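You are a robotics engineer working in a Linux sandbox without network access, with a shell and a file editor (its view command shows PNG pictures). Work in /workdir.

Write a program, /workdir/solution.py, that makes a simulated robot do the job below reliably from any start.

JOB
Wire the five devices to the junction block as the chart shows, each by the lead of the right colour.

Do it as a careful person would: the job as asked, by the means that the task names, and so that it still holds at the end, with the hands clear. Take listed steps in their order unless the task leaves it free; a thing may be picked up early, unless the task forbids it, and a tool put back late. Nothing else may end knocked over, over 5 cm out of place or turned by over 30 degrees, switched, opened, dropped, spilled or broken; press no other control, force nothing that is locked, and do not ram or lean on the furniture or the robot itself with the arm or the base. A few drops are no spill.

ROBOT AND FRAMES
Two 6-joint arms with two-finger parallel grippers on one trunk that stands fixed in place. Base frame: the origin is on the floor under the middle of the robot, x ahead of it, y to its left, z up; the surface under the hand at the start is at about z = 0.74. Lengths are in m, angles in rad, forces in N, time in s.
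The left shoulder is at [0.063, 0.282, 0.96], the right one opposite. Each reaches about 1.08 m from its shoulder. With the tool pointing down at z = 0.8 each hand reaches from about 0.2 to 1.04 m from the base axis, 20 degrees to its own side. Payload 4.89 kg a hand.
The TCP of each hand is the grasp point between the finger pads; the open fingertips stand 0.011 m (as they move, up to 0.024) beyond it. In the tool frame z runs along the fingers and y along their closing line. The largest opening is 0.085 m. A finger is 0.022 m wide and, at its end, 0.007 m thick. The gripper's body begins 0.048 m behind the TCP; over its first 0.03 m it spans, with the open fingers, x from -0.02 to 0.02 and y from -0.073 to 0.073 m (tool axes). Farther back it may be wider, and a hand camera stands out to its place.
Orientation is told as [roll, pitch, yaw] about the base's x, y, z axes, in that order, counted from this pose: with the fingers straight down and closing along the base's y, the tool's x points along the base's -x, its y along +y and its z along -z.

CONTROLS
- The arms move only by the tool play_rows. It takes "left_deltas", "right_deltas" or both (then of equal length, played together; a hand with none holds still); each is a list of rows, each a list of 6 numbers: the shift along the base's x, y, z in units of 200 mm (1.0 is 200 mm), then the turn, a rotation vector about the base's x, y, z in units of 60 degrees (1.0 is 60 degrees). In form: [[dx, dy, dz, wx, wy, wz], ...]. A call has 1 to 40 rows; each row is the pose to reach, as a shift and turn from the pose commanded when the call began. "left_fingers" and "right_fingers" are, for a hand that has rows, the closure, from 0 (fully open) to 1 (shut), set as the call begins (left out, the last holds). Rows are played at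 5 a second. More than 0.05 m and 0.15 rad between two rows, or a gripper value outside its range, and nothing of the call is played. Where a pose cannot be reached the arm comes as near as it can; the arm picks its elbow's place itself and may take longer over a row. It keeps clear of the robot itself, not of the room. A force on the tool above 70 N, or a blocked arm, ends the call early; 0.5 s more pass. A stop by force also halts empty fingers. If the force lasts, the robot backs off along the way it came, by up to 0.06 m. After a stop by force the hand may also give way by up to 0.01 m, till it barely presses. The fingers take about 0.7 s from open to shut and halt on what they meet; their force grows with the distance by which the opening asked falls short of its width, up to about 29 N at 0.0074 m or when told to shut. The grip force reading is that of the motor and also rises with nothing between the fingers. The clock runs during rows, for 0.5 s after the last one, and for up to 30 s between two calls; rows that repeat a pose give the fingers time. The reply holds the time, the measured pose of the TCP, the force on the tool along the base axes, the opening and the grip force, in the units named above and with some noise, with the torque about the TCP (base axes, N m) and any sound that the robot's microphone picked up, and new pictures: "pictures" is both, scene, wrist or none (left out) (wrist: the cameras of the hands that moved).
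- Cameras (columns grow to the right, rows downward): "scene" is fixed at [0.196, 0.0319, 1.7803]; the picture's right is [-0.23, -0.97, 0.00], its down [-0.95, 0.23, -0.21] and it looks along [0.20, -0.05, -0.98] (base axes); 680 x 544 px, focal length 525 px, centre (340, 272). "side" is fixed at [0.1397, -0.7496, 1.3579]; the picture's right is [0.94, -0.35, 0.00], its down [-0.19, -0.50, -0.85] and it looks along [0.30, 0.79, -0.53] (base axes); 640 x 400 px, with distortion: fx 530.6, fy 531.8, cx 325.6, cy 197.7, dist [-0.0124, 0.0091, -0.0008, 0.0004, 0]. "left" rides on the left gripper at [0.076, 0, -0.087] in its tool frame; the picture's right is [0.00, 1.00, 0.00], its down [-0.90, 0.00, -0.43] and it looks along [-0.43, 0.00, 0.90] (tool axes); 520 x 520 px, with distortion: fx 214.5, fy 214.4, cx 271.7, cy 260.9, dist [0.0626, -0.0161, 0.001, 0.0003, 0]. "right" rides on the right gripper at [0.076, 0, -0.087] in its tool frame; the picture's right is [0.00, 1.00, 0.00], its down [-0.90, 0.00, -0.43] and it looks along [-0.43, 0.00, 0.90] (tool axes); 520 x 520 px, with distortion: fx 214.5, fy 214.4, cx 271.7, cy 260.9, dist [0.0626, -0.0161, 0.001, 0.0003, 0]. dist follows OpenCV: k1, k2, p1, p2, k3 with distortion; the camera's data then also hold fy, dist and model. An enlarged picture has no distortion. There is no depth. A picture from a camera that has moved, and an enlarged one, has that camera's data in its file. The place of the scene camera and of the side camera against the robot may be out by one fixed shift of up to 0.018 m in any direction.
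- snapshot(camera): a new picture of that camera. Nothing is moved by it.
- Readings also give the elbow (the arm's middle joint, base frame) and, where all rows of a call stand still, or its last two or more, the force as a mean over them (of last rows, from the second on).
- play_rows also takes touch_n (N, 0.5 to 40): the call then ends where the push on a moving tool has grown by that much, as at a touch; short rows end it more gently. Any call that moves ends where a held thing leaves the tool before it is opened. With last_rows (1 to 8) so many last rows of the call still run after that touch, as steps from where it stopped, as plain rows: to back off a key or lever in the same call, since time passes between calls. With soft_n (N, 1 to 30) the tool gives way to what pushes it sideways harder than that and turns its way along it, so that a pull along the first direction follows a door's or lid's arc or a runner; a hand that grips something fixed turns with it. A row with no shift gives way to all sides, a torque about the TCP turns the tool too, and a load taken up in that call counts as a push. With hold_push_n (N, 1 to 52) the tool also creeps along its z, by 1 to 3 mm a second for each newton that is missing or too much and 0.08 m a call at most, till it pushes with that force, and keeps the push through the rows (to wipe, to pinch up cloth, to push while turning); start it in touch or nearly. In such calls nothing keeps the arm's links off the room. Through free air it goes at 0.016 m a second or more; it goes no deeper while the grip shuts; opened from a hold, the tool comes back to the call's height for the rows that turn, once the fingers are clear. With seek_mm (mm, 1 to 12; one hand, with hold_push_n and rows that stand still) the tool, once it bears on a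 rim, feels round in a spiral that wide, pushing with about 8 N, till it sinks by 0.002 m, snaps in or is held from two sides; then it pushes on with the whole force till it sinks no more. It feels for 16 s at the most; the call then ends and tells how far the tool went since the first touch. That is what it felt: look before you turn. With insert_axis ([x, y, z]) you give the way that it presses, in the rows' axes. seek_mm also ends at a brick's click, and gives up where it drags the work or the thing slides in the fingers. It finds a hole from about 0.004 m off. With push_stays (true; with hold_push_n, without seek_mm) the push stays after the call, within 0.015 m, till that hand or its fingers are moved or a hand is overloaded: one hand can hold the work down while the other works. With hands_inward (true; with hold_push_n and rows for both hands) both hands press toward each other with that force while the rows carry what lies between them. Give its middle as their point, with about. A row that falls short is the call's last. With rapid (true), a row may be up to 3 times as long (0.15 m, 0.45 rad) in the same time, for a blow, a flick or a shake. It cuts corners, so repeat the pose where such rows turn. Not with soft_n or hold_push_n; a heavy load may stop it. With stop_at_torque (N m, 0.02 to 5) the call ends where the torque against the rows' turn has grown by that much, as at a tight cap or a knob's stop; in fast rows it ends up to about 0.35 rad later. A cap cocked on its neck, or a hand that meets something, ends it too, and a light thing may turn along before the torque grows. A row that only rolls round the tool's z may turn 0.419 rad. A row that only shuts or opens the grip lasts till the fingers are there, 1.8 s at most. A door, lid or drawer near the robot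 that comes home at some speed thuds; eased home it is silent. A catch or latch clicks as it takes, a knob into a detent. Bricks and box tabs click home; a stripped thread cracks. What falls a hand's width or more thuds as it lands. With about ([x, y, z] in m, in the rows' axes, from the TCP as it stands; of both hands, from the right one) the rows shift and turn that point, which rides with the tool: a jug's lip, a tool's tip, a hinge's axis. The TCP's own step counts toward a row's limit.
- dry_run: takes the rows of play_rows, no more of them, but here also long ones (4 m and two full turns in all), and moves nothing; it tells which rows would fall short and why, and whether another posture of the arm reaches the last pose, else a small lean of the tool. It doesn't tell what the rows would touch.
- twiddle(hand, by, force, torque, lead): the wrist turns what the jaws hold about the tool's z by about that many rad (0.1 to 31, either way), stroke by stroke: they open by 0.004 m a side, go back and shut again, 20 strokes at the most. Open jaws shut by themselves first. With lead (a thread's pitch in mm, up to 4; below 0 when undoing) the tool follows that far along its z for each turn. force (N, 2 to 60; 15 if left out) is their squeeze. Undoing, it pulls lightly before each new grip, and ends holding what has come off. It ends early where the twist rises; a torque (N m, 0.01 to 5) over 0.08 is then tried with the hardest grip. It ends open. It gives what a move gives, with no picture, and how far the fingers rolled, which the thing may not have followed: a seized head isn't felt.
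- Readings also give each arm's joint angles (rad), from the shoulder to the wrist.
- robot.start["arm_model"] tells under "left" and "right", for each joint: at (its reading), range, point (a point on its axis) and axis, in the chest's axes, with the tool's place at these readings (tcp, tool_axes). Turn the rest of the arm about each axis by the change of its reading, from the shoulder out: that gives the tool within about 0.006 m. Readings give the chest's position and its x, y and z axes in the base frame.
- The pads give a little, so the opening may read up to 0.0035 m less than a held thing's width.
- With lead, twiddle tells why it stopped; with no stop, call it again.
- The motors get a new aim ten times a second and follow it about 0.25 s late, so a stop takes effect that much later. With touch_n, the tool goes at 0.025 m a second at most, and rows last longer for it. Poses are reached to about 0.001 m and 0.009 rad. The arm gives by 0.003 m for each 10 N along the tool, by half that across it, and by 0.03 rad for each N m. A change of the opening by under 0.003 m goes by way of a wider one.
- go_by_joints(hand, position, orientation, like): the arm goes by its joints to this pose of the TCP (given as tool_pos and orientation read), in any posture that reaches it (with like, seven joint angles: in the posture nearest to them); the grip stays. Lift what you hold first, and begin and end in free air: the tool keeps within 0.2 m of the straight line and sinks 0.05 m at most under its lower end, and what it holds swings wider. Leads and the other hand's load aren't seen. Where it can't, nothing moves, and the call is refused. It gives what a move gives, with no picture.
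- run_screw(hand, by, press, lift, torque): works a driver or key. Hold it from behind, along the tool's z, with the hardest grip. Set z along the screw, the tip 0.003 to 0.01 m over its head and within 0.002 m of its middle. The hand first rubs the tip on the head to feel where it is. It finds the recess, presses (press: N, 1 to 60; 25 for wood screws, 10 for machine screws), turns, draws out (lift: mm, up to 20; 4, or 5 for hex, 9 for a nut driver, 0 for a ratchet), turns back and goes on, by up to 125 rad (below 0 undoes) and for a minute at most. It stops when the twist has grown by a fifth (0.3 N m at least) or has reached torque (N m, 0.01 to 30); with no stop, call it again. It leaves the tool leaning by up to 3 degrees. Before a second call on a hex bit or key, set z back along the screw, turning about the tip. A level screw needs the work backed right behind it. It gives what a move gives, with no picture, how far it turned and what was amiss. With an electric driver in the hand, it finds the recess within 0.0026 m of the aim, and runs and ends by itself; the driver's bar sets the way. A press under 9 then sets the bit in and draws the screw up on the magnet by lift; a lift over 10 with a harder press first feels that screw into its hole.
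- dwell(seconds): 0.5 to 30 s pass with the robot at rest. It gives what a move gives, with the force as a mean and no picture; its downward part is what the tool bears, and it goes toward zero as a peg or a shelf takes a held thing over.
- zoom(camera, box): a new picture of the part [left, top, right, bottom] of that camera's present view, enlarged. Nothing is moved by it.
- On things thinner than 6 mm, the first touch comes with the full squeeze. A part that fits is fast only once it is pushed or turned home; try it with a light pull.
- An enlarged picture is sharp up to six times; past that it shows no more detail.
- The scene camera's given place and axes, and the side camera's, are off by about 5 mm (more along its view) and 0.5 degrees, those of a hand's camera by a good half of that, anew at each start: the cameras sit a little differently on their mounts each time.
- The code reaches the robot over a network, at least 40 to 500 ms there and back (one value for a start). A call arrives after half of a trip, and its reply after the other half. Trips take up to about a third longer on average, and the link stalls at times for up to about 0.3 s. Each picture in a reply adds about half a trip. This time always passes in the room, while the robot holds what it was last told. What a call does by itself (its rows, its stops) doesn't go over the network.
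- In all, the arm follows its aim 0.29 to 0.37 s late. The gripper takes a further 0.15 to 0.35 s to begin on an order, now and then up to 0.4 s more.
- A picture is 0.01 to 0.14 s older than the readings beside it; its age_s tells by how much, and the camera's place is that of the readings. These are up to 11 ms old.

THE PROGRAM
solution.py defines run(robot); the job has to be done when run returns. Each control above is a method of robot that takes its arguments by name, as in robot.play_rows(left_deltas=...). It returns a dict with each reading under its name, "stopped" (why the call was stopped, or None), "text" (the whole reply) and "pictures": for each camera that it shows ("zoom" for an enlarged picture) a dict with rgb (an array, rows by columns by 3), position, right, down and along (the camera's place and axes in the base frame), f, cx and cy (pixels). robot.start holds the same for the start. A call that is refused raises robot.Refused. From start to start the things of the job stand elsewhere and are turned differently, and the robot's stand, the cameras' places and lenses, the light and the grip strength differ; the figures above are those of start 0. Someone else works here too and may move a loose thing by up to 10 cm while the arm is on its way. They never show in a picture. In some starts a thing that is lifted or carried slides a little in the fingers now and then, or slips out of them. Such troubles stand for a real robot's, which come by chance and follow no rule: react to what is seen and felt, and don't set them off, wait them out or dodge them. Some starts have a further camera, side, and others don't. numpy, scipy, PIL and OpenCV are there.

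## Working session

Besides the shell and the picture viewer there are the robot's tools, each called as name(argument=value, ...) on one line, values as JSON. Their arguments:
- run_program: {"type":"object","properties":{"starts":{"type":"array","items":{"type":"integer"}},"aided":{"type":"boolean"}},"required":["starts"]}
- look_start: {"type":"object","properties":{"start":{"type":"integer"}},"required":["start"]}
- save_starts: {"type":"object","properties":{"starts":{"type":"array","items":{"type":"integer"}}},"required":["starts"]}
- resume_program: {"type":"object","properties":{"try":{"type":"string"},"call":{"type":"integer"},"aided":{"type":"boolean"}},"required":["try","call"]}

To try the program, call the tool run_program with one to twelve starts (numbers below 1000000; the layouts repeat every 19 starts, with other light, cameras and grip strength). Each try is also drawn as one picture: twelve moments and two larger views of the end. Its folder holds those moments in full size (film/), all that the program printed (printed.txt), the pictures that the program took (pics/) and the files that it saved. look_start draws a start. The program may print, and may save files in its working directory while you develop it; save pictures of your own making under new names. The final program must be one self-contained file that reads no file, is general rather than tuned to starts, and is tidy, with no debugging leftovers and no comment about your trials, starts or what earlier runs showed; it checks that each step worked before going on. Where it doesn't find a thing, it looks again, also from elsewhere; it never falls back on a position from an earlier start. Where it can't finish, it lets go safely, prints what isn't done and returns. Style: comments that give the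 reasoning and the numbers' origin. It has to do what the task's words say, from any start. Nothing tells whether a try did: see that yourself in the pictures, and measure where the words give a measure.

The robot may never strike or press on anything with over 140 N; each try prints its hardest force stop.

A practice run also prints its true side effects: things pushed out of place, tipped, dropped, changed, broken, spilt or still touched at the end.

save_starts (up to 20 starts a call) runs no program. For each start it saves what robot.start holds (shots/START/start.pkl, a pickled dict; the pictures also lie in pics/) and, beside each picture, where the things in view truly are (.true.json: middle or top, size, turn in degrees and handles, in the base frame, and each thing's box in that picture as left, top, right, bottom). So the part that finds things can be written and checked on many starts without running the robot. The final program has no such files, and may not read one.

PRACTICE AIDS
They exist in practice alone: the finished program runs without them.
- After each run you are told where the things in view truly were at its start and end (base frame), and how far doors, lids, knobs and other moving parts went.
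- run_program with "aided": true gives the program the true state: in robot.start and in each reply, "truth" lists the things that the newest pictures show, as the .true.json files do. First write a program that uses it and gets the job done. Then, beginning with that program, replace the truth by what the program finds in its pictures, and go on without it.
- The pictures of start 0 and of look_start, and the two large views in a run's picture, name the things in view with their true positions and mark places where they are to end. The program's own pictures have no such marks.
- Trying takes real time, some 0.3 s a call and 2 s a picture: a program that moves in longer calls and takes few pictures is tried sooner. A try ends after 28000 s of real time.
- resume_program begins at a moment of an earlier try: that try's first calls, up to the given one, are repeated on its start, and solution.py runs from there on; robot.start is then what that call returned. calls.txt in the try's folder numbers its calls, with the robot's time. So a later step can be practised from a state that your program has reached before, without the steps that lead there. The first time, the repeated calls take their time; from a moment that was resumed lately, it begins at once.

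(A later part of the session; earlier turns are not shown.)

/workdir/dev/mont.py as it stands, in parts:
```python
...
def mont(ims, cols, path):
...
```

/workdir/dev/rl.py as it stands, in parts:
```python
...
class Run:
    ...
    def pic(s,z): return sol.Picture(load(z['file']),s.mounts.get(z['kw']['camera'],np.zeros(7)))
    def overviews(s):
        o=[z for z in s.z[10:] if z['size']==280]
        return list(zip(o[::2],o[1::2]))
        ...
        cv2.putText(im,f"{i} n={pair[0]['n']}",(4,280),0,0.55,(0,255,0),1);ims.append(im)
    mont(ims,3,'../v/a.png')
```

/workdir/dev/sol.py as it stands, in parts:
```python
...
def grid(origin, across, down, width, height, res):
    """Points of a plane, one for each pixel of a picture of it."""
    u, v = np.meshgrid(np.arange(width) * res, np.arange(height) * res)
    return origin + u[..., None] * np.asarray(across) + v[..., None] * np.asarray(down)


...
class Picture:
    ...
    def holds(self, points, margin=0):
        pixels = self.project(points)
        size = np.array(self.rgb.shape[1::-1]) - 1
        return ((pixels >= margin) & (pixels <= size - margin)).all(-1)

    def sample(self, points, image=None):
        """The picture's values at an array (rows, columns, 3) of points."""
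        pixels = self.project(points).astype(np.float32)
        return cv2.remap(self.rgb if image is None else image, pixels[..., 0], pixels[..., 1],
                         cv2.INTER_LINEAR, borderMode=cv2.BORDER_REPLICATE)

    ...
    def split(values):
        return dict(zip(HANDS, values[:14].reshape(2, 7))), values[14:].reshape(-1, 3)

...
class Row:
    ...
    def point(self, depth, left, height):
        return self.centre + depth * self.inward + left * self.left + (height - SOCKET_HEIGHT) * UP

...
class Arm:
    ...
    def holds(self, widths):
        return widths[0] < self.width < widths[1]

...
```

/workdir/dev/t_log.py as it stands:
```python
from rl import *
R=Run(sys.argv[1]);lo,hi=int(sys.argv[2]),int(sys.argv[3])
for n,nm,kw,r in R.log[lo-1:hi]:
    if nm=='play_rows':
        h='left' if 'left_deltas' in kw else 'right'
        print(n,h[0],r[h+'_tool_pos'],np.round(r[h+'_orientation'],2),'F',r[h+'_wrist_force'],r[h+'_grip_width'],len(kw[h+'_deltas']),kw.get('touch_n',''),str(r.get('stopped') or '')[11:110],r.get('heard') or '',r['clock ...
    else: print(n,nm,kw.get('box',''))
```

```bash
cd /workdir/dev; cat > nn.sh <<'EOF'
#!/bin/bash
# nn.sh RUN [from] [to]: brief notes
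grep -vE "heard.*snap|changed by|seated|outermost|dry " ../runs/$1/notes.txt | awk -v a=${2:-0} -v b=${3:-99999} '$1>=a && $1<=b' | sed -E 's/ +/ /g; s/ 0\.74[0-9]*\]/]/; s/([0-9]\.[0-9]{4})[0-9]+/\1/g' | cut -c1-170
EOF
chmod +x nn.sh; for s in 57 58 59 61 70 75; do echo == $s; grep ROUND ../runs/017_start$s/notes.txt | awk '{printf "%s:%s%s ", $1,substr($4,1,1),$5}'; echo; done; ./nn.sh 017_start57 | grep -vE "pushed|take high| to [0-9]+ held|check" | head -90
```

```text
== 57
30:y1 46:y2 66:y1 85:b1 106:b1 125:w1 144:w1 163:g1 183:g1 199:g2 215:g3 234:r1 286:r1 305:g1 322:g2 325:g3 328:g4 331:g5 334:g6 337:g7 340:g8 343:g9 346:g10 349:g11 352:g12 355:g13 358:g14 361:g15 364:g16 367:g17 370:g18 373:g19 376:g20 379:g21 382:g22 385:g23 388:g24 391:g25 394:g26 397:g27 400:g28 403:g29 406:g30 409:g31 412:g32 415:g33 418:g34 421:g35 424:g36 427:g37 
== 58
30:y1 49:y2 68:y1 88:y2 108:y3 123:y4 139:y5 154:y6 169:y7 182:w1 203:w1 222:b1 235:b2 255:b3 274:b1 293:g1 308:g2 328:g3 346:g4 365:g1 385:r1 404:r1 423:y8 438:y9 441:y10 444:y11 447:y12 450:y13 453:y14 456:y15 459:y16 462:y17 465:y18 468:y19 471:y20 474:y21 477:y22 480:y23 483:y24 486:y25 489:y26 492:y27 495:y28 498:y29 501:y30 504:y31 507:y32 510:y33 513:y34 516:y35 
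== 59
30:r1 50:r1 66:r2 85:w1 105:w1 120:w2 136:w3 150:w4 164:w5 179:w6 193:w7 216:y1 237:y1 252:y2 271:g1 285:g2 305:g1 363:r1 419:r2 440:g1 456:g2 475:b1 488:b2 507:b1 522:b2 537:b3 552:b4 567:b5 579:b6 594:b7 609:b8 624:b9 639:b10 654:b11 669:b12 681:b13 696:b14 711:w8 731:w9 746:w10 760:w11 777:w12 792:w13 807:w14 872:r1 887:r2 906:w15 923:w16 937:w17 952:w18 
== 61
30:r1 49:r2 68:b1 87:b1 100:b2 116:b3 136:r1 151:r2 167:r3 184:r4 201:r5 222:r6 238:r7 253:w1 273:w1 294:y1 314:y2 335:y1 354:g1 373:g1 392:r8 409:r9 426:r10 441:r11 444:r12 447:r13 450:r14 453:r15 456:r16 459:r17 462:r18 465:r19 468:r20 471:r21 474:r22 477:r23 480:r24 483:r25 486:r26 489:r27 492:r28 495:r29 498:r30 501:r31 504:r32 507:r33 510:r34 513:r35 516:r36 519:r37 
== 70
30:r1 49:r1 64:r2 82:r3 99:r4 116:r5 132:r6 148:r7 165:w1 186:w1 201:w2 216:w3 236:b1 255:b1 274:y1 294:y1 309:y2 324:y3 344:g1 358:g2 377:g1 392:g2 411:r8 428:r9 444:r10 461:r11 478:r12 493:r13 508:r14 525:r15 532:r16 547:r17 561:r18 
== 75
30:y1 52:y1 72:b1 92:b1 106:b2 126:w1 145:w1 166:g1 185:g1 204:r1 223:r1 238:r2 255:r3 272:r4 289:r5 306:r6 323:r7 340:r8 355:r9 372:r10 387:r11 402:r12 417:r13 437:r14 452:r15 467:r16 482:r17 497:r18 514:r19 529:r20 544:r21 559:r22 574:r23 589:r24 604:r25 619:r26 639:r27 654:r28 671:r29 688:r30 705:r31 720:r32 
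 21 row [0.6095 0.3101 0.7791] [0.6095 0.0226 0.7795] [ 0.6091 -0.36 0.7795] 0.0001
 24 chart [(array([0, 1, 2, 3, 4]), np.float64(0.48)), (array([0, 1, 2, 3, 4]), np.float64(0.4)), (array([1, 4, 6, 2, 5]), np.float64(0.25))]
 27 edge -0.3469
 30 ROUND 0 yellow 1 clock 63.6
 30 yellow plug [0.5502 0.089] -2.06 score 1.32 room 0.0 crowding 0.05 covered 0
 30 yellow plug [0.5118 0.1105] -2.08 score 1.34 room 0.003 crowding 0.0 covered 0
 32 shift [5.0, 3.142, 0.12, 0.005, 0.0, 0.063, 0.75] 0.19 [0.5347 0.1515 0.7652 1.15 ] -> [0.4614 0.1108 0.7712 1.9 ] top 0.802
 35 close 0.009 0.0 [-0.0009 0.0004 0. ]
 46 ROUND 1 yellow 2 clock 115.7
 46 yellow plug [0.5298 0.0609] -1.57 score 1.52 room 0.012 crowding 0.0 covered 0
 49 yellow plug [0.5317 0.0621] -1.58 score 1.6 room 0.01 crowding 0.0 covered 0
 66 ROUND 2 yellow 1 clock 169.9
 66 yellow plug [0.4696 0.0721] -1.31 score 1.56 room 0.045 crowding 0.0 covered 0
 69 yellow plug [0.4711 0.0733] -1.27 score 1.6 room 0.045 crowding 0.0 covered 0
 85 ROUND 3 blue 1 clock 216.0
 85 blue plug [ 0.5339 -0.1147] 1.23 score 1.55 room 0.025 crowding 0.0 covered 0
 89 blue plug [ 0.5331 -0.1165] 1.26 score 1.6 room 0.025 crowding 0.0 covered 0
 106 ROUND 4 blue 1 clock 269.7
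 106 blue plug [0.4017 0.0012] 2.09 score 1.58 room 0.045 crowding 0.0 covered 0
 109 blue plug [ 0.4024 -0.001] 2.08 score 1.59 room 0.045 crowding 0.0 covered 0
 125 ROUND 5 white 1 clock 319.5
 125 white plug [ 0.4277 -0.0164] 1.79 score 1.5 room 0.045 crowding 0.34 covered 0
 128 white plug [ 0.4273 -0.0188] 1.81 score 1.55 room 0.045 crowding 0.2 covered 0
 144 ROUND 6 white 1 clock 366.4
 144 white plug [ 0.4169 -0.0271] 1.37 score 1.49 room 0.045 crowding 0.0 covered 0
 147 white plug [ 0.4164 -0.029] 1.39 score 1.57 room 0.045 crowding 0.0 covered 0
 163 ROUND 7 green 1 clock 412.9
 163 green plug [0.3699 0.0154] -2.1 score 1.6 room 0.045 crowding 0.13 covered 0
 167 green plug [0.3708 0.0174] -2.11 score 1.6 room 0.045 crowding 0.08 covered 0
 183 ROUND 8 green 1 clock 464.6
 183 green plug [0.3325 0.0356] -2.0 score 1.6 room 0.045 crowding 0.43 covered 0
 186 green plug [0.3321 0.0363] -2.01 score 1.6 room 0.045 crowding 0.45 covered 0
 187 shift [5.0, 0.6, 0.12, 0.005, 0.0, 0.057, 0.5] 0.24 [ 0.3509 0.0768 0.7652 -1.397 ] -> [ 0.3934 0.08 0.7712 -1.497 ] top 0.802
 189 close 0.045 0.0 [ 0. -0. 0.]
 199 ROUND 9 green 2 clock 504.1
 199 green plug [0.3891 0.0207] -1.44 score 1.6 room 0.045 crowding 0.56 covered 0
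 202 green plug [0.3894 0.0205] -1.43 score 1.6 room 0.045 crowding 0.67 covered 0
 203 shift [8.0, 3.142, 0.12, 0.005, 0.015, 0.003, 0.0] 0.18 [0.3825 0.0824 0.7652 1.61 ] -> [0.436 0.0519 0.7712 1.61 ] top 0.814
 205 close 0.045 0.0 [0. 0. 0.]
 215 ROUND 10 green 3 clock 550.0
 215 green plug [ 0.4399 -0.0186] -1.16 score 1.6 room 0.045 crowding 0.11 covered 0
 218 green plug [ 0.441 -0.0177] -1.13 score 1.6 room 0.045 crowding 0.06 covered 0
 234 ROUND 11 red 1 clock 593.0
 234 red plug [ 0.4031 -0.1258] -1.71 score 1.58 room 0.045 crowding 0.0 covered 0
 237 red plug [ 0.4044 -0.1244] -1.69 score 1.6 room 0.045 crowding 0.0 covered 0
 242 heard 243 pop
 286 ROUND 12 red 1 clock 703.0
 286 red plug [ 0.321 -0.0571] -1.7 score 1.6 room 0.045 crowding 0.0 covered 0
 289 red plug [ 0.3215 -0.0563] -1.7 score 1.6 room 0.045 crowding 0.0 covered 0
 305 ROUND 13 green 1 clock 746.7
 305 green plug [0.5857 0.196] 1.24 score 1.22 room 0.0 crowding 0.0 covered 2
 306 shift [17.0, 0.0, 0.12, 0.03, 0.0, 0.119, 0.0] 0.36 [0.5329 0.1063 0.7652 1.0584] -> [ 0.3898 -0.0845 0.7712 1.0584] top 0.849
 309 close 0.014 0.29 [-0.0061 0.0034 0. ]
 322 ROUND 14 green 2 clock 785.1
 322 green plug [0.552 0.1554] 0.98 score 1.53 room 0.002 crowding 0.21 covered 0
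 322 no pinch
 325 ROUND 15 green 3 clock 789.5
 325 green plug [0.5521 0.1554] 0.99 score 1.54 room 0.002 crowding 0.18 covered 0
 325 no pinch
 328 ROUND 16 green 4 clock 793.7
 328 green plug [0.5528 0.156] 0.98 score 1.54 room 0.002 crowding 0.18 covered 0
 328 no pinch
 331 ROUND 17 green 5 clock 798.3
 331 green plug [0.5525 0.1557] 1.0 score 1.53 room 0.002 crowding 0.17 covered 0
 331 no pinch
 334 ROUND 18 green 6 clock 802.4
 334 green plug [0.5521 0.1555] 1.02 score 1.55 room 0.002 crowding 0.15 covered 0
 334 no pinch
 337 ROUND 19 green 7 clock 807.0
 337 green plug [0.5525 0.1564] 1.01 score 1.55 room 0.001 crowding 0.16 covered 0
 337 no pinch
 340 ROUND 20 green 8 clock 811.4
 340 green plug [0.5524 0.1558] 1.0 score 1.54 room 0.002 crowding 0.16 covered 0
 340 no pinch
 343 ROUND 21 green 9 clock 816.3
 343 green plug [0.5525 0.1555] 1.0 score 1.54 room 0.002 crowding 0.17 covered 0
 343 no pinch
 346 ROUND 22 green 10 clock 821.0
 346 green plug [0.5526 0.1555] 0.98 score 1.53 room 0.002 crowding 0.2 covered 0
 346 no pinch
 349 ROUND 23 green 11 clock 825.7
 349 green plug [0.5524 0.1555] 0.98 score 1.54 room 0.002 crowding 0.21 covered 0
 349 no pinch
 352 ROUND 24 green 12 clock 830.0
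 352 green plug [0.5522 0.1554] 0.99 score 1.52 room 0.002 crowding 0.19 covered 0
 352 no pinch
 355 ROUND 25 green 13 clock 834.9
 355 green plug [0.5524 0.1555] 0.99 score 1.55 room 0.002 crowding 0.19 covered 0
 355 no pinch
 358 ROUND 26 green 14 clock 839.4
```

```bash
cd /workdir/dev && cat > ov.py <<'EOF'
"""ov.py RUN:call ... : overviews at (or just before) those calls; RUN:lo-hi all between"""
from rl import *
ims=[]
for a in sys.argv[1:]:
    r,c=a.split(':');R=Run(r);ov=R.overviews()
    sel=[]
    for q in c.split(','):
        if '-' in q:
            lo,hi=map(int,q.split('-'));sel+=[p for p in ov if lo-2<=p[0]['n']<=hi]
        else: sel.append([p for p in ov if p[0]['n']<=int(q)][-1])
    for pair in sel:
        m=R.row.point(-0.2,0,0)
        pts=sol.grid(m+[0.23,0.47,0.004],(0,-1,0),(-1,0,0),625,280,0.0015)
        im=np.zeros((280,625,3),np.uint8)
        for z in pair:
            p=R.pic(z);h=p.holds(pts,1);im[h]=np.clip(p.sample(pts)[h]*1.3,0,255)
        cv2.putText(im,f"{r[-2:]} n={pair[1]['n']}",(4,270),0,0.55,(0,255,0),1);ims.append(im)
mont(ims,3,'../v/a.png')
EOF
python3 ov.py 017_start57:183-325 017_start58:68-182,423,441; ./nn.sh 017_start58 60 445 | grep -vE "pushed| to [0-9]+ held|check|white|blue|green|red" | head -70
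```

```text
 68 ROUND 2 yellow 1 clock 159.3
 72 shift [17.0, 0.0, 0.12, 0.005, 0.0, 0.056, 0.0] 0.27 [ 0.4858 0.1619 0.7651 -0.8516] -> [ 0.3646 0.1421 0.7711 -0.8516] top 0.849
 75 close 0.014 0.0 [0. 0. 0.]
 80 take high 0.0003 width 0.0036
 88 ROUND 3 yellow 2 clock 210.1
 92 shift [11.0, 0.6, 0.12, 0.005, 0.0, 0.057, 0.0] 0.27 [ 0.5028 0.143 0.7651 -0.2816] -> [ 0.3817 0.1178 0.7711 -0.8816] top 0.826
 95 close 0.009 0.0 [0. 0. 0.]
 100 take high 0.0001 width 0.0037
 108 ROUND 4 yellow 3 clock 262.2
 109 shift [11.0, 0.6, 0.12, 0.005, 0.0, 0.043, 0.0] 0.25 [ 0.4906 0.1162 0.7651 -0.2316] -> [ 0.4128 0.1033 0.7711 -0.8316] top 0.826
 112 close 0.012 0.0 [-0.0015 -0.0013 0. ]
 117 take high -0.0002 width 0.003
 123 ROUND 5 yellow 4 clock 303.0
 125 shift [14.0, 3.142, 0.12, 0.005, 0.0, 0.051, 0.0] 0.27 [0.4856 0.1305 0.7651 2.52 ] -> [0.3972 0.1101 0.7711 2.52 ] top 0.836
 127 close 0.011 0.0 [-0.0017 -0.0024 0. ]
 132 take high 0.0004 width 0.0036
 139 ROUND 6 yellow 5 clock 354.1
 141 shift [11.0, 0.0, 0.12, 0.005, 0.0, 0.047, 0.0] 0.2 [ 0.4809 0.1366 0.7651 -0.3556] -> [ 0.3941 0.0967 0.7711 -0.3556] top 0.823
 144 close 0.03 0.0 [-0.0007 -0.0019 0. ]
 148 take high 0.0006 width 0.0031
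 154 ROUND 7 yellow 6 clock 397.6
 155 shift [17.0, 0.0, 0.12, 0.005, 0.004, 0.043, 0.0] 0.24 [ 0.4347 0.1467 0.7651 -0.2616] -> [ 0.3435 0.1019 0.7711 -0.2616] top 0.846
 157 close 0.045 0.0 [-0.001 -0.0039 0. ]
 161 take high 0.0003 width 0.0025
 169 ROUND 8 yellow 7 clock 438.9
 170 shift [14.0, 0.0, 0.12, 0.005, 0.0, 0.045, 0.0] 0.22 [ 0.4377 0.1324 0.7651 -0.1116] -> [ 0.3676 0.1723 0.7711 -0.1116] top 0.837
 172 close 0.045 0.0 [-0.0013 -0.0119 0. ]
 176 take high 0.0004 width 0.0026
 191 take high 0.0003 width 0.0138
 210 take high 0.0002 width 0.014
 223 shift [11.0, 3.142, 0.12, 0.005, 0.0, 0.033, -0.5] 0.21 [ 0.3862 -0.1638 0.7651 -1.4299] -> [ 0.3746 -0.1099 0.7711 -1.9299] top 0.826
 225 close 0.045 0.0 [-0. 0. 0.]
 229 take high 0.0005 width 0.003
 238 gone
 241 gone
 243 shift [5.0, 3.142, 0.12, 0.005, 0.0, 0.005, 0.0] 0.14 [ 0.3843 -0.0501 0.7651 -1.7732] -> [ 0.3839 -0.1114 0.7711 -1.7732] top 0.802
 245 close 0.045 0.0 [-0.0108 0.0022 0. ]
 249 take high 0.0004 width 0.004
 262 take high -0.0001 width 0.0141
 281 take high 0.0002 width 0.0138
 294 shift [8.0, 2.542, 0.12, 0.06, 0.007, 0.02, 0.0] 0.29 [0.3534 0.1526 0.7651 1.19 ] -> [0.3542 0.0862 0.7711 1.79 ] top 0.814
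 296 close 0.045 0.29 [0. 0. 0.]
 300 take high 0.0031 width 0.0045
 300 stopped 301 stopped in row 3 (left hand): the held thing left the tool; the commanded pose is now the 
 311 gone
 315 shift [17.0, 3.142, 0.12, 0.005, 0.0, 0.078, 0.5] 0.3 [0.3572 0.2547 0.7651 1.497 ] -> [0.3938 0.2625 0.7711 1.997 ] top 0.849
 317 close 0.045 0.0 [ 0.001 -0.0001 0. ]
 321 take high 0.0002 width 0.0035
 335 take high 0.0005 width 0.0142
 338 lay down [ 0.3924 -0.0051]
 353 take high 0.0002 width 0.0134
 373 take high 0.0022 width 0.0141
 392 take high 0.0001 width 0.0142
 411 take high -0.0001 width 0.0138
 423 ROUND 22 yellow 8 clock 1031.8
 425 shift [32.0, 0.6, 0.12, 0.005, 0.0, 0.037, 0.0] 0.41 [ 0.427 0.217 0.7651 -0.5087] -> [ 0.335 0.206 0.7711 -1.1087] top 0.905
 427 close 0.044 0.0 [-0.0009 -0.0004 0. ]
 431 take high -0.0004 width 0.0038
 438 ROUND 23 yellow 9 clock 1079.0
 438 no pinch
 441 ROUND 24 yellow 10 clock 1082.7
 441 no pinch
 444 ROUND 25 yellow 11 clock 1086.6
 444 no pinch
```

View /workdir/v/a.png

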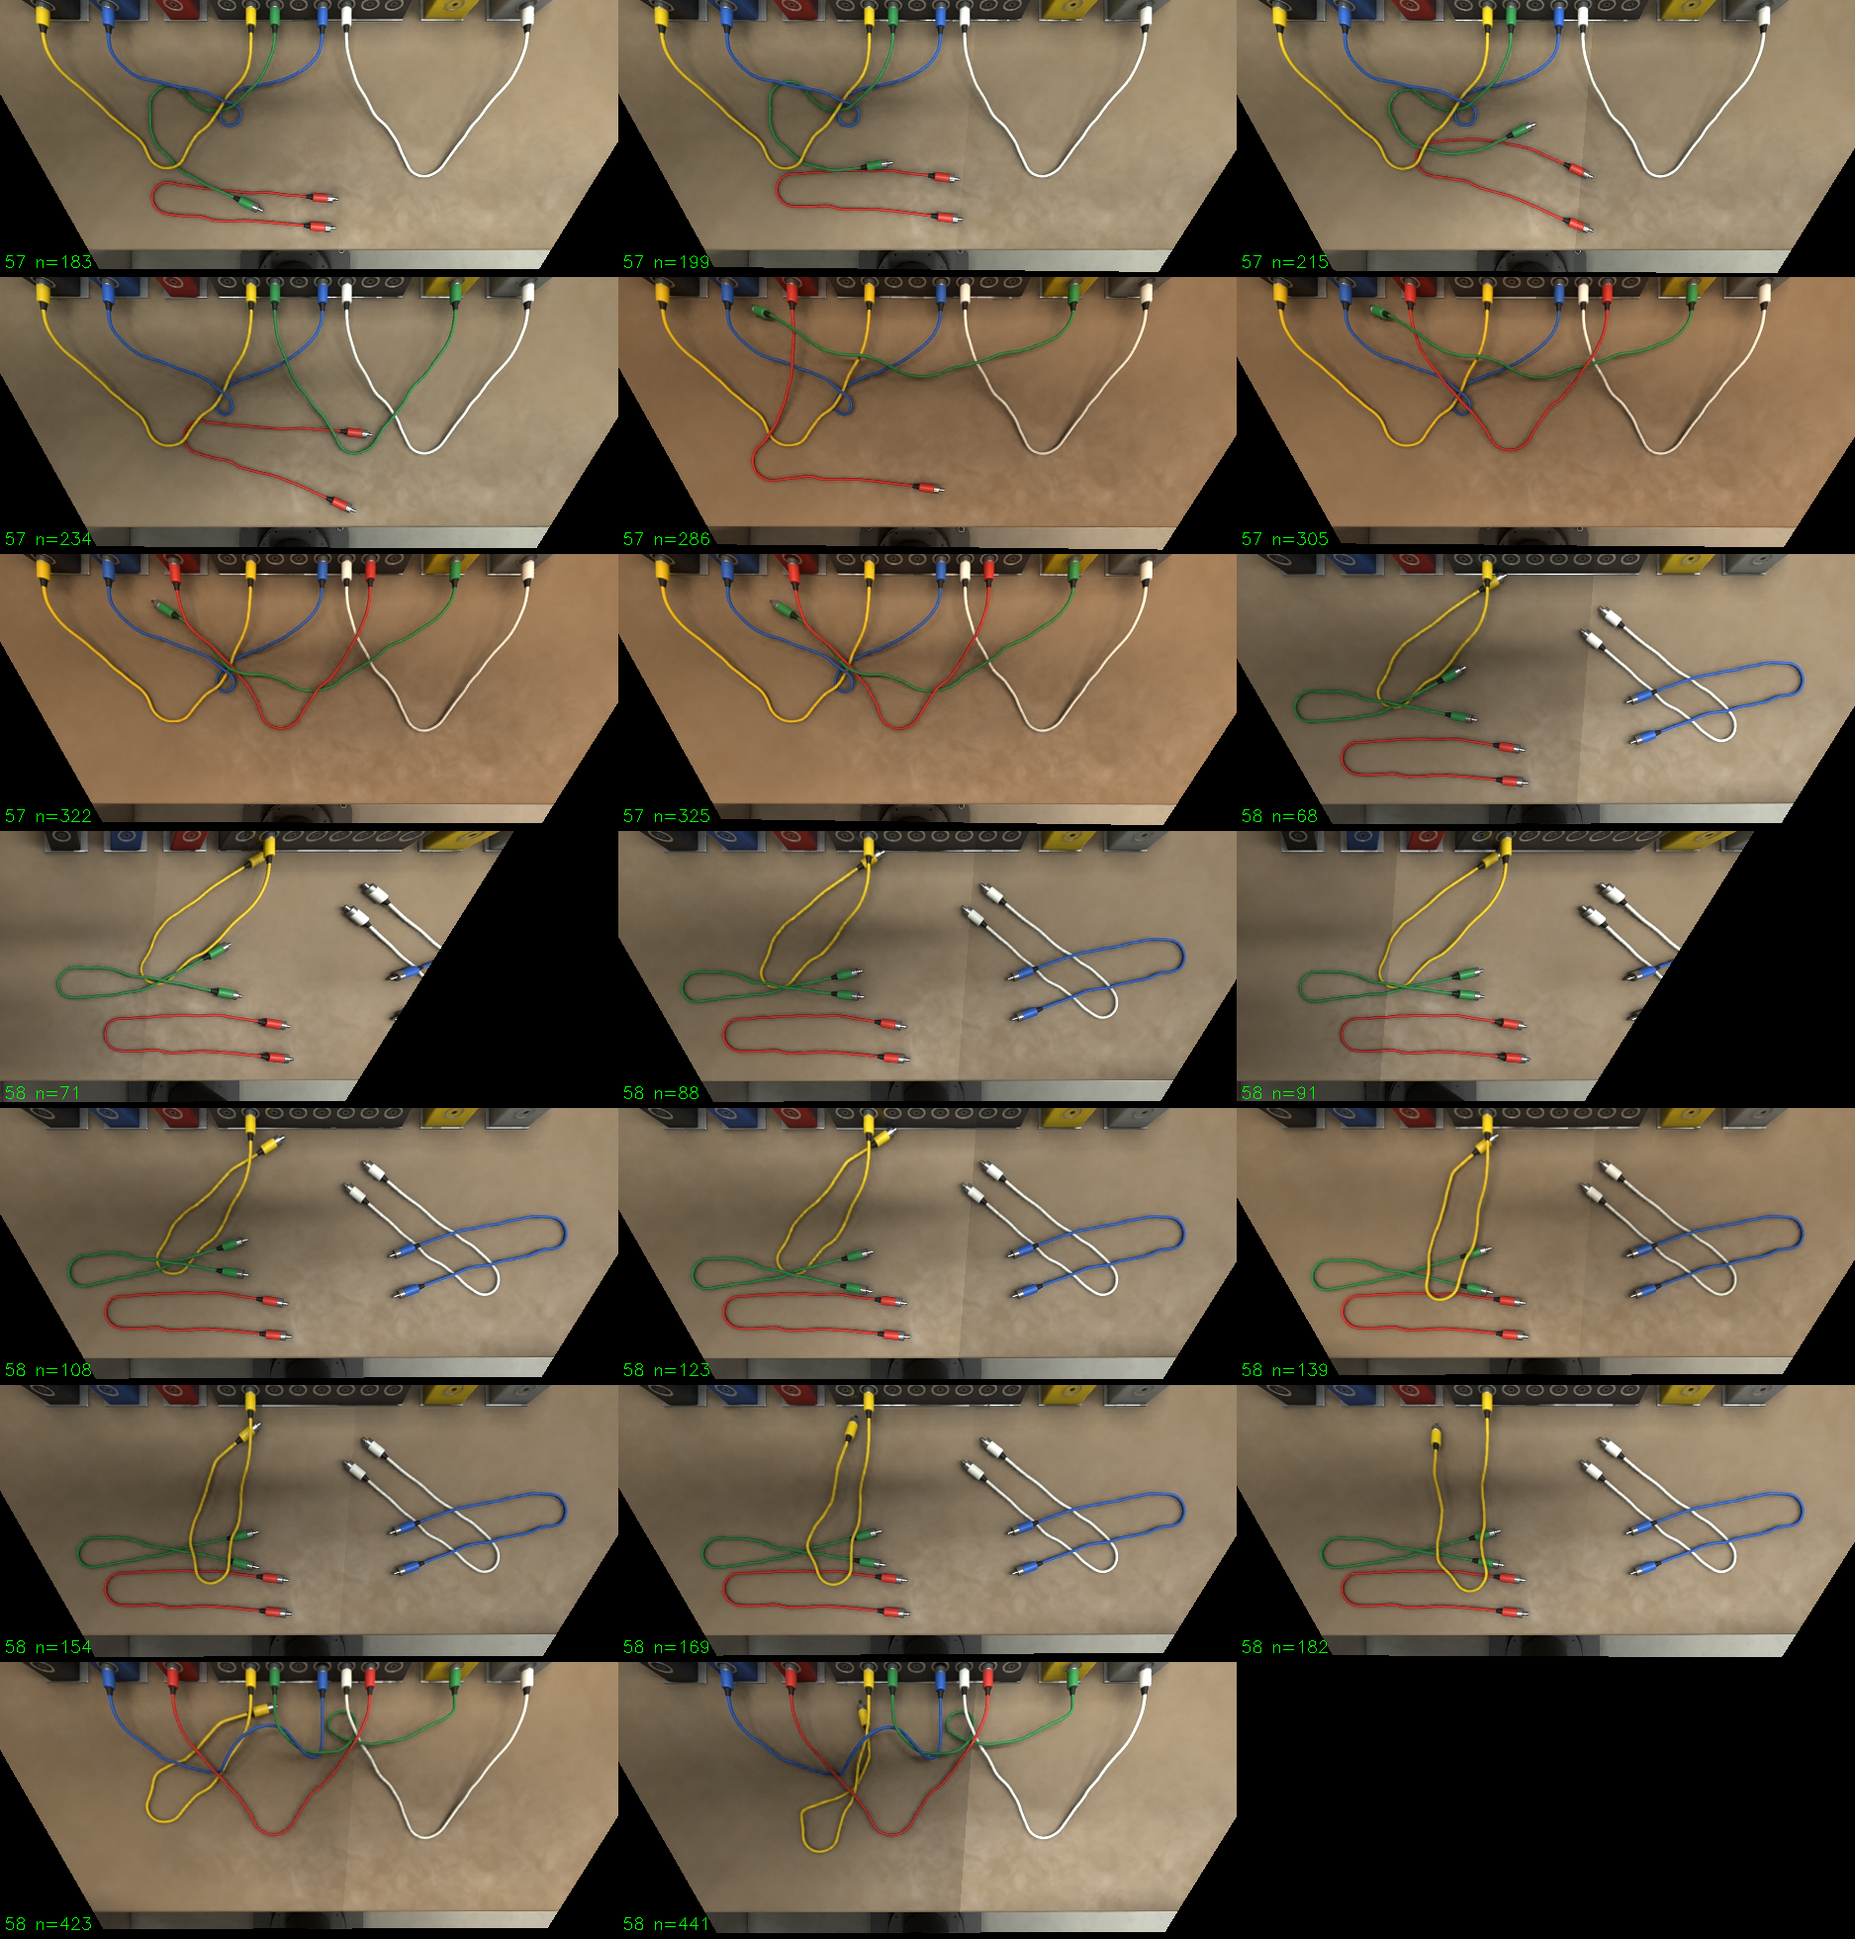

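```bash
cd /workdir/dev && python3 ov.py 017_start61:49,68,136-238,392-441 ; ./nn.sh 017_start61 25 445 | grep -vE "pushed| to [0-9]+ held|check|white|yellow|green" | awk '$1<70 || ($1>=136 && $1<253) || $1>=392' | cut -c1-150
```

```text
 27 edge -0.3439
 30 ROUND 0 red 1 clock 69.3
 30 red plug [0.3066 0.1948] -1.13 score 1.59 room 0.045 crowding 0.33 covered 0
 33 red plug [0.2624 0.1794] -1.05 score 1.6 room 0.045 crowding 0.0 covered 0
 36 shift [5.0, 3.142, 0.12, 0.005, 0.0, 0.079, 0.0] 0.22 [0.2884 0.2381 0.767 2.016 ] -> [0.3773 0.0828 0.773 2.016 ] top 0.804
 38 close 0.045 0.0 [0. 0. 0.]
 42 take high -0.0003 width 0.0036
 49 ROUND 1 red 2 clock 124.3
 49 red plug [0.4009 0.05] -0.95 score 1.53 room 0.045 crowding 0.0 covered 0
 52 red plug [0.4018 0.0503] -0.92 score 1.59 room 0.045 crowding 0.0 covered 0
 56 take high 0.0006 width 0.0141
 68 ROUND 2 blue 1 clock 171.4
 68 blue plug [ 0.3346 -0.012] 1.03 score 1.59 room 0.045 crowding 0.0 covered 0
 136 ROUND 6 red 1 clock 358.6
 137 shift [5.0, 3.142, 0.12, 0.005, 0.0, 0.276, 1.5] 0.64 [0.2392 0.1828 0.767 0.2711] -> [0.3073 0.2372 0.773 1.7711] top 0.94
 139 close 0.045 0.0 [ 0.0024 -0.0087 0. ]
 143 take high 0.0002 width 0.0026
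 151 ROUND 7 red 2 clock 411.1
 152 shift [5.0, 0.0, 0.12, 0.005, 0.0, 0.252, 1.25] 0.66 [ 0.2402 0.2251 0.767 -2.6905] -> [ 0.3226 0.2376 0.773 -1.4405] top 0.94
 156 close 0.045 0.0 [ 0.0074 -0.0153 0. ]
 160 take high -0.0003 width 0.0027
 167 ROUND 8 red 3 clock 458.6
 168 shift [5.0, 3.742, 0.12, 0.005, 0.0, 0.242, 1.25] 0.68 [0.241 0.2141 0.767 1.1411] -> [0.3031 0.2363 0.773 1.7911] top 0.94
 172 close 0.045 0.03 [ 0.0077 -0.0129 0. ]
 176 take high 0.0001 width 0.0035
 184 ROUND 9 red 4 clock 516.2
 185 shift [5.0, 3.742, 0.12, 0.005, 0.0, 0.206, 1.0] 0.64 [0.2389 0.2074 0.767 1.3211] -> [0.3037 0.2491 0.773 1.7211] top 0.936
 189 close 0.045 0.17 [ 0.0073 -0.0083 0. ]
 193 take high 0.0004 width 0.0046
 201 ROUND 10 red 5 clock 578.0
 207 shift [8.0, 3.142, -0.3, 0.005, 0.0, 0.29, 1.5] 0.76 [0.2567 0.2363 0.768 0.2711] -> [0.3349 0.2345 0.774 1.7711] top 0.949
 211 close 0.045 0.05 [ 0.004 -0.0145 0. ]
 215 take high -0.0 width 0.003
 222 ROUND 11 red 6 clock 627.3
 223 shift [8.0, 3.142, -0.3, 0.005, 0.0, 0.253, 1.25] 0.72 [0.258 0.2281 0.768 0.4511] -> [0.3357 0.2521 0.774 1.7011] top 0.949
 227 close 0.045 0.0 [ 0.0078 -0.0162 0. ]
 231 take high -0.0001 width 0.0028
 238 ROUND 12 red 7 clock 671.8
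 239 shift [5.0, 3.142, 0.12, 0.005, 0.0, 0.246, 1.25] 0.61 [0.2422 0.1864 0.767 0.4511] -> [0.3223 0.2397 0.773 1.7011] top 0.94
 241 close 0.045 0.0 [ 0.0044 -0.009 0. ]
 245 take high 0.0001 width 0.0031
 392 ROUND 20 red 8 clock 1064.4
 393 shift [11.0, -0.6, 0.12, 0.005, 0.0, 0.171, 0.75] 0.66 [ 0.2652 0.2373 0.767 -2.8405] -> [ 0.3475 0.2487 0.773 -1.4905] top 0.948
 397 close 0.045 0.0 [ 0.0141 -0.0112 0. ]
 401 take high 0.0003 width 0.0033
 409 ROUND 21 red 9 clock 1122.2
 410 shift [11.0, 3.142, -0.3, 0.005, 0.0, 0.291, -1.75] 0.78 [0.2698 0.2275 0.768 0.0911] -> [ 0.3587 0.0359 0.774 -1.6589] top 0.961
 414 close 0.045 0.0 [ 0.0015 -0.0159 0. ]
 418 take high 0.0003 width 0.0029
 426 ROUND 22 red 10 clock 1177.3
 426 red plug [0.5082 0.2394] 0.64 score 1.06 room 0.0 crowding 0.32 covered 8
 427 shift [23.0, -0.6, 0.12, 0.005, 0.202, 0.035, 0.0] 0.53 [0.402 0.1584 0.767 0.1284] -> [0.3038 0.1691 0.773 0.7284] top 0.875
 429 close 0.045 0.26 [ 0.0007 -0.0007 0. ]
 433 take high -0.0002 width 0.0049
 441 ROUND 23 red 11 clock 1209.3
 441 red plug [0.4997 0.1837] 3.1 score 1.17 room 0.0 crowding 0.04 covered 0
 441 no pinch
 444 ROUND 24 red 12 clock 1214.5
 444 red plug [0.4996 0.1836] 3.1 score 1.21 room 0.0 crowding 0.04 covered 0
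 444 no pinch
```

View /workdir/v/a.png

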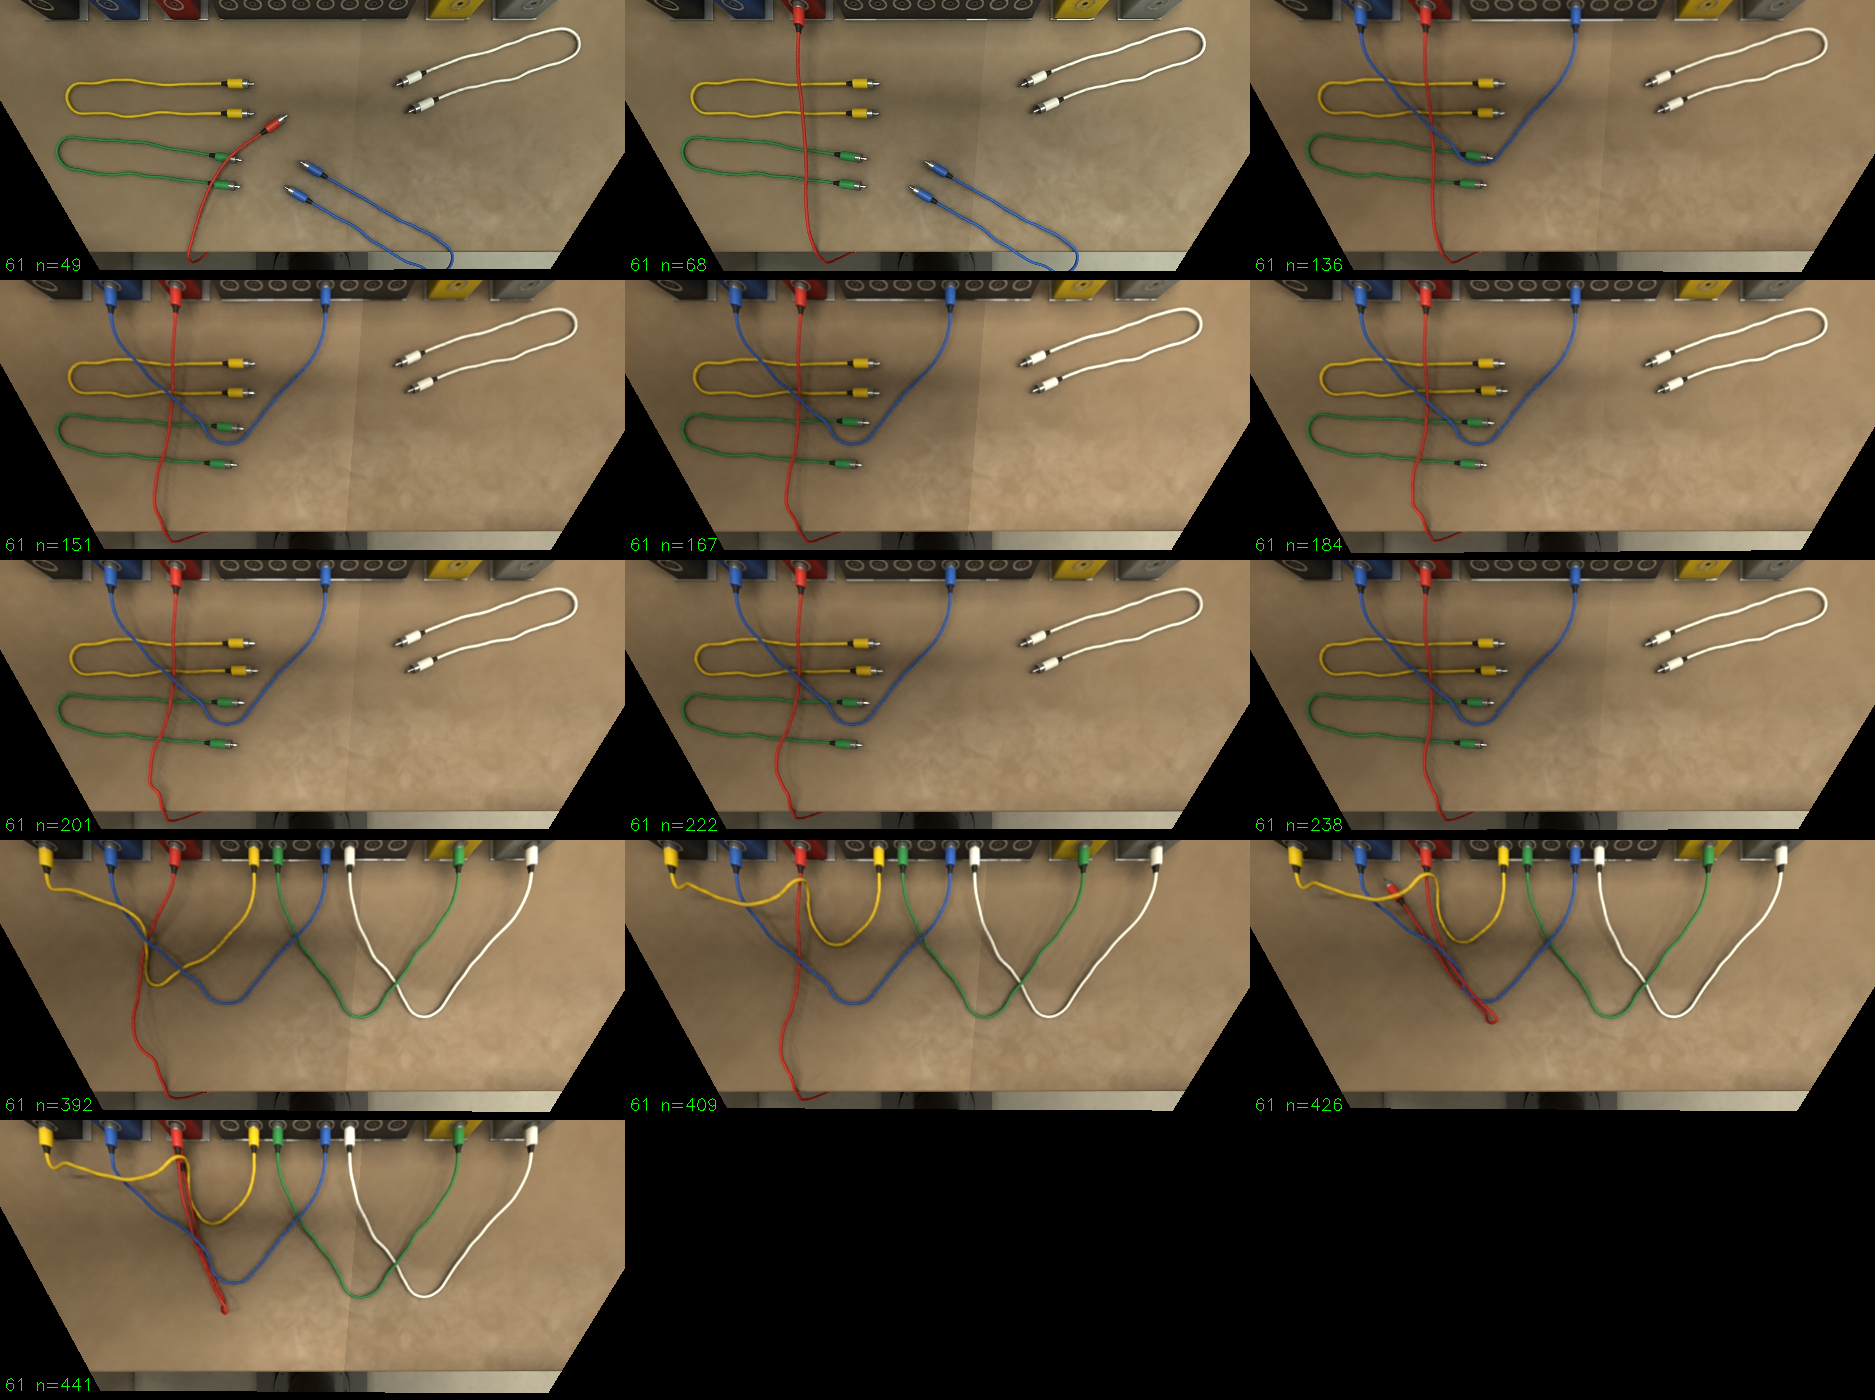

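```bash
cd /workdir/dev && python3 t_log.py 017_start58 80 87 | cut -c1-220; python3 t_log.py 017_start58 100 106 | cut -c1-220;  python3 t_log.py 017_start58 117 121 | cut -c1-220; echo; python3 t_log.py 017_start61 143 149 | cut -c1-220;python3 t_log.py 017_start61 160 165 | cut -c1-220; python3 t_log.py 017_start61 176 182 | cut -c1-220; python3 t_log.py 017_start61 418 424 | cut -c1-220; echo; python3 t_log.py 017_start57 240 247 | cut -c1-220;python3 t_log.py 017_start57 313 320 | cut -c1-220
```

```text
80 l [0.4856, 0.1617, 0.7653] [ 0.   -0.12 -0.86] F [0.8, 0.0, -0.9] 0.0036 6    188.2 
81 l [0.3784, 0.1224, 0.8235] [ 0.   -0.12 -0.85] F [-0.2, 0.2, 0.5] 0.0036 38 4   196.5 
82 l [0.3659, 0.1403, 0.7758] [ 0.   -0.12 -0.86] F [0.6, -0.2, -1.1] 0.0036 13 4 row 13 (left hand): the force on the tool changed by as much as was asked; the commanded pose now l  199.7 
83 l [0.4817, 0.1653, 0.7696] [-0.   -0.12 -0.85] F [0.1, 0.6, 0.8] 0.0036 8    202.0 
84 l [0.4817, 0.1653, 0.7696] [-0.   -0.12 -0.85] F [-0.4, 0.2, 0.7] 0.0176 6    204.5 
85 l [0.478, 0.17, 0.8299] [ 0.   -0.12 -0.85] F [-0.4, 0.8, 0.1] 0.0176 4    206.0 
86 l [0.389, -0.0103, 1.0791] [ 0.  -0.1  0. ] F [0.1, 0.5, -1.2] 0.085 13    210.1 
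87 zoom [0, 15, 280, 295]
100 l [0.5027, 0.1431, 0.7655] [ 0.   -0.12 -0.28] F [-0.2, 0.2, 0.2] 0.0037 6    242.2 
101 l [0.3831, 0.1158, 0.7988] [-0.   -0.12 -0.88] F [0.7, -0.3, 0.2] 0.0037 38 4   250.5 
102 l [0.3822, 0.1169, 0.779] [ 0.   -0.12 -0.89] F [0.1, -0.3, 0.9] 0.0037 7 4 row 6 (left hand): the force on the tool changed by as much as was asked; the commanded pose now li  252.4 
103 l [0.4993, 0.1474, 0.7687] [ 0.   -0.13 -0.28] F [0.3, -0.6, 0.5] 0.0037 8    254.7 
104 l [0.4993, 0.1473, 0.7687] [ 0.   -0.13 -0.28] F [0.0, -0.4, 0.1] 0.0177 6    257.0 
105 l [0.4919, 0.1493, 0.8289] [-0.   -0.12 -0.28] F [0.8, -0.4, 0.5] 0.0177 3    258.3 
106 l [0.3896, -0.0102, 1.078] [ 0.  -0.1  0. ] F [-0.4, 1.3, 0.3] 0.0854 12    262.2 
117 l [0.4893, 0.1149, 0.7654] [ 0.   -0.12 -0.23] F [-0.4, -0.6, 0.9] 0.003 6    287.7 
118 l [0.4131, 0.1035, 0.7711] [ 0.   -0.13 -0.83] F [-0.1, -0.7, 1.3] 0.003 35 4   295.4 
119 l [0.4132, 0.1035, 0.7711] [ 0.   -0.13 -0.83] F [-0.6, 0.2, -0.4] 0.0181 6    297.8 
120 l [0.4075, 0.1094, 0.8309] [ 0.   -0.13 -0.83] F [0.2, -0.1, 0.3] 0.0181 4    299.2 
121 l [0.3891, -0.0103, 1.0789] [-0.  -0.1  0. ] F [0.4, -1.1, 0.0] 0.085 11    303.0 

143 l [0.2421, 0.1741, 0.7672] [-0.   -0.12  0.26] F [-0.3, 0.2, 0.1] 0.0026 6    380.3 
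144 l [0.3189, 0.1106, 0.9085] [ 0.   -0.12  1.47] F [0.6, -0.2, -0.8] 0.0026 38 4   388.9 
145 l [0.3173, 0.1899, 0.8291] [-0.   -0.12  1.77] F [-0.2, -0.7, 0.1] 0.0026 38 4   397.4 
146 l [0.3079, 0.237, 0.7737] [ 0.   -0.12  1.77] F [-0.4, -0.4, -0.1] 0.0026 16 4   401.7 
147 l [0.3079, 0.237, 0.7737] [ 0.01 -0.12  1.77] F [0.4, -0.1, 0.7] 0.0179 6    404.2 
148 l [0.3094, 0.2306, 0.833] [ 0.   -0.12  1.77] F [-0.7, -0.6, -1.1] 0.0179 4    405.9 
149 l [0.3889, -0.0109, 1.0811] [-0.  -0.1  0. ] F [-0.4, -0.3, 0.6] 0.0852 18    411.1 
160 l [0.2477, 0.2102, 0.7668] [-0.   -0.12 -2.69] F [0.3, -0.3, -0.6] 0.0027 6    438.6 
161 l [0.2961, 0.1545, 0.8613] [ 0.   -0.12 -2.08] F [0.0, -0.6, -1.4] 0.0027 38 4 row 29 (left hand): the force on the tool changed by as much as was asked; the commanded pose now l  445.2 
162 l [0.2515, 0.2123, 0.7702] [-0.   -0.12 -2.69] F [-0.3, 0.1, -0.3] 0.0027 8    447.8 
163 l [0.2516, 0.2122, 0.7702] [-0.   -0.12 -2.69] F [-0.2, 0.2, 0.2] 0.0175 6    450.3 
164 l [0.2585, 0.2152, 0.8293] [-0.   -0.12 -2.69] F [-0.7, 0.3, -0.2] 0.0175 3    451.9 
165 l [0.3888, -0.0101, 1.0813] [ 0.01 -0.1   0.  ] F [-0.7, -0.1, -0.6] 0.0851 25    458.6 
176 l [0.2479, 0.2017, 0.7676] [ 0.   -0.12  1.14] F [4.2, -1.5, 1.8] 0.0035 6    484.6 
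177 l [0.3148, 0.1192, 0.903] [ 0.   -0.13  1.64] F [-0.3, -0.6, 0.2] 0.0034 38 4   493.4 
178 l [0.3149, 0.1821, 0.8362] [-0.   -0.12  1.79] F [0.0, -0.1, 1.0] 0.0034 38 4   502.0 
179 l [0.303, 0.2363, 0.7724] [ 0.   -0.12  1.78] F [-0.9, -0.7, 0.4] 0.0034 18 4   506.6 
180 l [0.303, 0.2362, 0.7725] [ 0.   -0.12  1.78] F [-0.4, 0.7, 1.2] 0.0185 6    509.1 
181 l [0.305, 0.2296, 0.8317] [ 0.   -0.12  1.78] F [0.0, -0.2, -0.2] 0.0185 3    510.7 
182 l [0.3895, -0.0108, 1.0819] [ 0.   -0.09  0.01] F [0.2, -0.1, 1.0] 0.0852 18    516.2 
418 l [0.2709, 0.2118, 0.7684] [0.   0.3  0.09] F [0.0, -0.3, 0.0] 0.0029 6    1145.0 
419 l [0.3543, 0.2077, 0.9264] [ 0.    0.29 -1.31] F [0.5, 1.1, -0.8] 0.0029 38 4   1153.6 
420 l [0.3652, 0.1064, 0.8512] [ 0.    0.3  -1.66] F [0.3, 0.6, -0.3] 0.0029 38 4   1162.1 
421 l [0.3587, 0.0363, 0.7732] [ 0.    0.3  -1.66] F [0.4, 0.6, -0.6] 0.0029 22 4   1167.4 
422 l [0.3588, 0.0364, 0.7733] [-0.01  0.3  -1.66] F [0.2, -0.6, -0.4] 0.0176 6    1170.2 
423 l [0.3576, 0.0194, 0.8309] [-0.01  0.3  -1.66] F [1.0, 1.9, -0.5] 0.0182 3    1171.7 
424 l [0.389, -0.0112, 1.0806] [ 0.  -0.1 -0. ] F [0.2, 0.9, -0.4] 0.0854 18    1177.3 

240 l [0.4045, -0.1193, 0.7666] [ 0.01 -0.42 -1.69] F [-0.1, 0.0, 0.0] 0.0251 13 4   610.1 
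241 l [0.4046, -0.1194, 0.7667] [ 0.   -0.41 -1.69] F [0.1, 0.1, 0.4] 0.0137 6    612.6 
242 l [0.4035, -0.1205, 0.8283] [-0.   -0.41 -1.69] F [0.4, 0.3, -0.7] 0.0137 4    614.3 
243 l [0.5242, 0.1282, 0.8297] [ 0.   -0.42 -0.  ] F [0.7, -1.2, 0.2] 0.0137 17   pop 618.6 
244 zoom [227, 248, 317, 338]
245 l [0.568, 0.1296, 0.7998] [ 0.   -0.42 -0.  ] F [0.9, 0.0, 0.7] 0.0137 5    622.2 
246 l [0.585, 0.1301, 0.8002] [-0.   -0.41  0.  ] F [0.0, 1.0, -1.1] 0.0137 30 15 row 24 (left hand): the force on the tool changed by as much as was asked; the commanded pose now l snap 627.9 
247 l [0.5849, 0.1301, 0.8001] [-0.   -0.42  0.  ] F [0.1, -0.3, -0.2] 0.0217 6    630.4 
313 r [0.5285, 0.1095, 0.7694] [ 0.   -0.11  1.06] F [1.0, 0.7, 0.6] 0.0121 13 4 row 13 (right hand): the force on the tool changed by as much as was asked; the commanded pose now   769.2 
314 r [0.5285, 0.1095, 0.7697] [ 0.   -0.12  1.06] F [0.4, -0.2, 0.0] 0.0039 6    771.7 
315 r [0.5254, 0.1015, 0.7691] [-0.   -0.12  1.06] F [2.0, 0.3, 2.7] 0.0039 38 4 row 4 (right hand): the force on the tool changed by as much as was asked; the commanded pose now l  773.4 
316 r [0.5172, 0.0859, 0.7727] [-0.01 -0.14  1.05] F [17.6, 7.8, 5.6] 0.0039 3    774.9 
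317 r [0.5206, 0.087, 0.7723] [-0.01 -0.13  1.06] F [10.0, 5.3, 3.7] 0.0039 2    776.2 
318 r [0.5233, 0.0874, 0.774] [-0.01 -0.13  1.05] F [-0.4, 0.7, 1.1] 0.0185 6    779.9 
319 r [0.5179, 0.079, 0.8319] [ 0.   -0.12  1.06] F [-0.1, -0.1, 0.5] 0.0185 4    781.6 
320 r [0.4388, -0.0608, 1.0753] [ 0.  -0.1  0. ] F [0.9, 0.6, -0.9] 0.0849 13    785.1 
```

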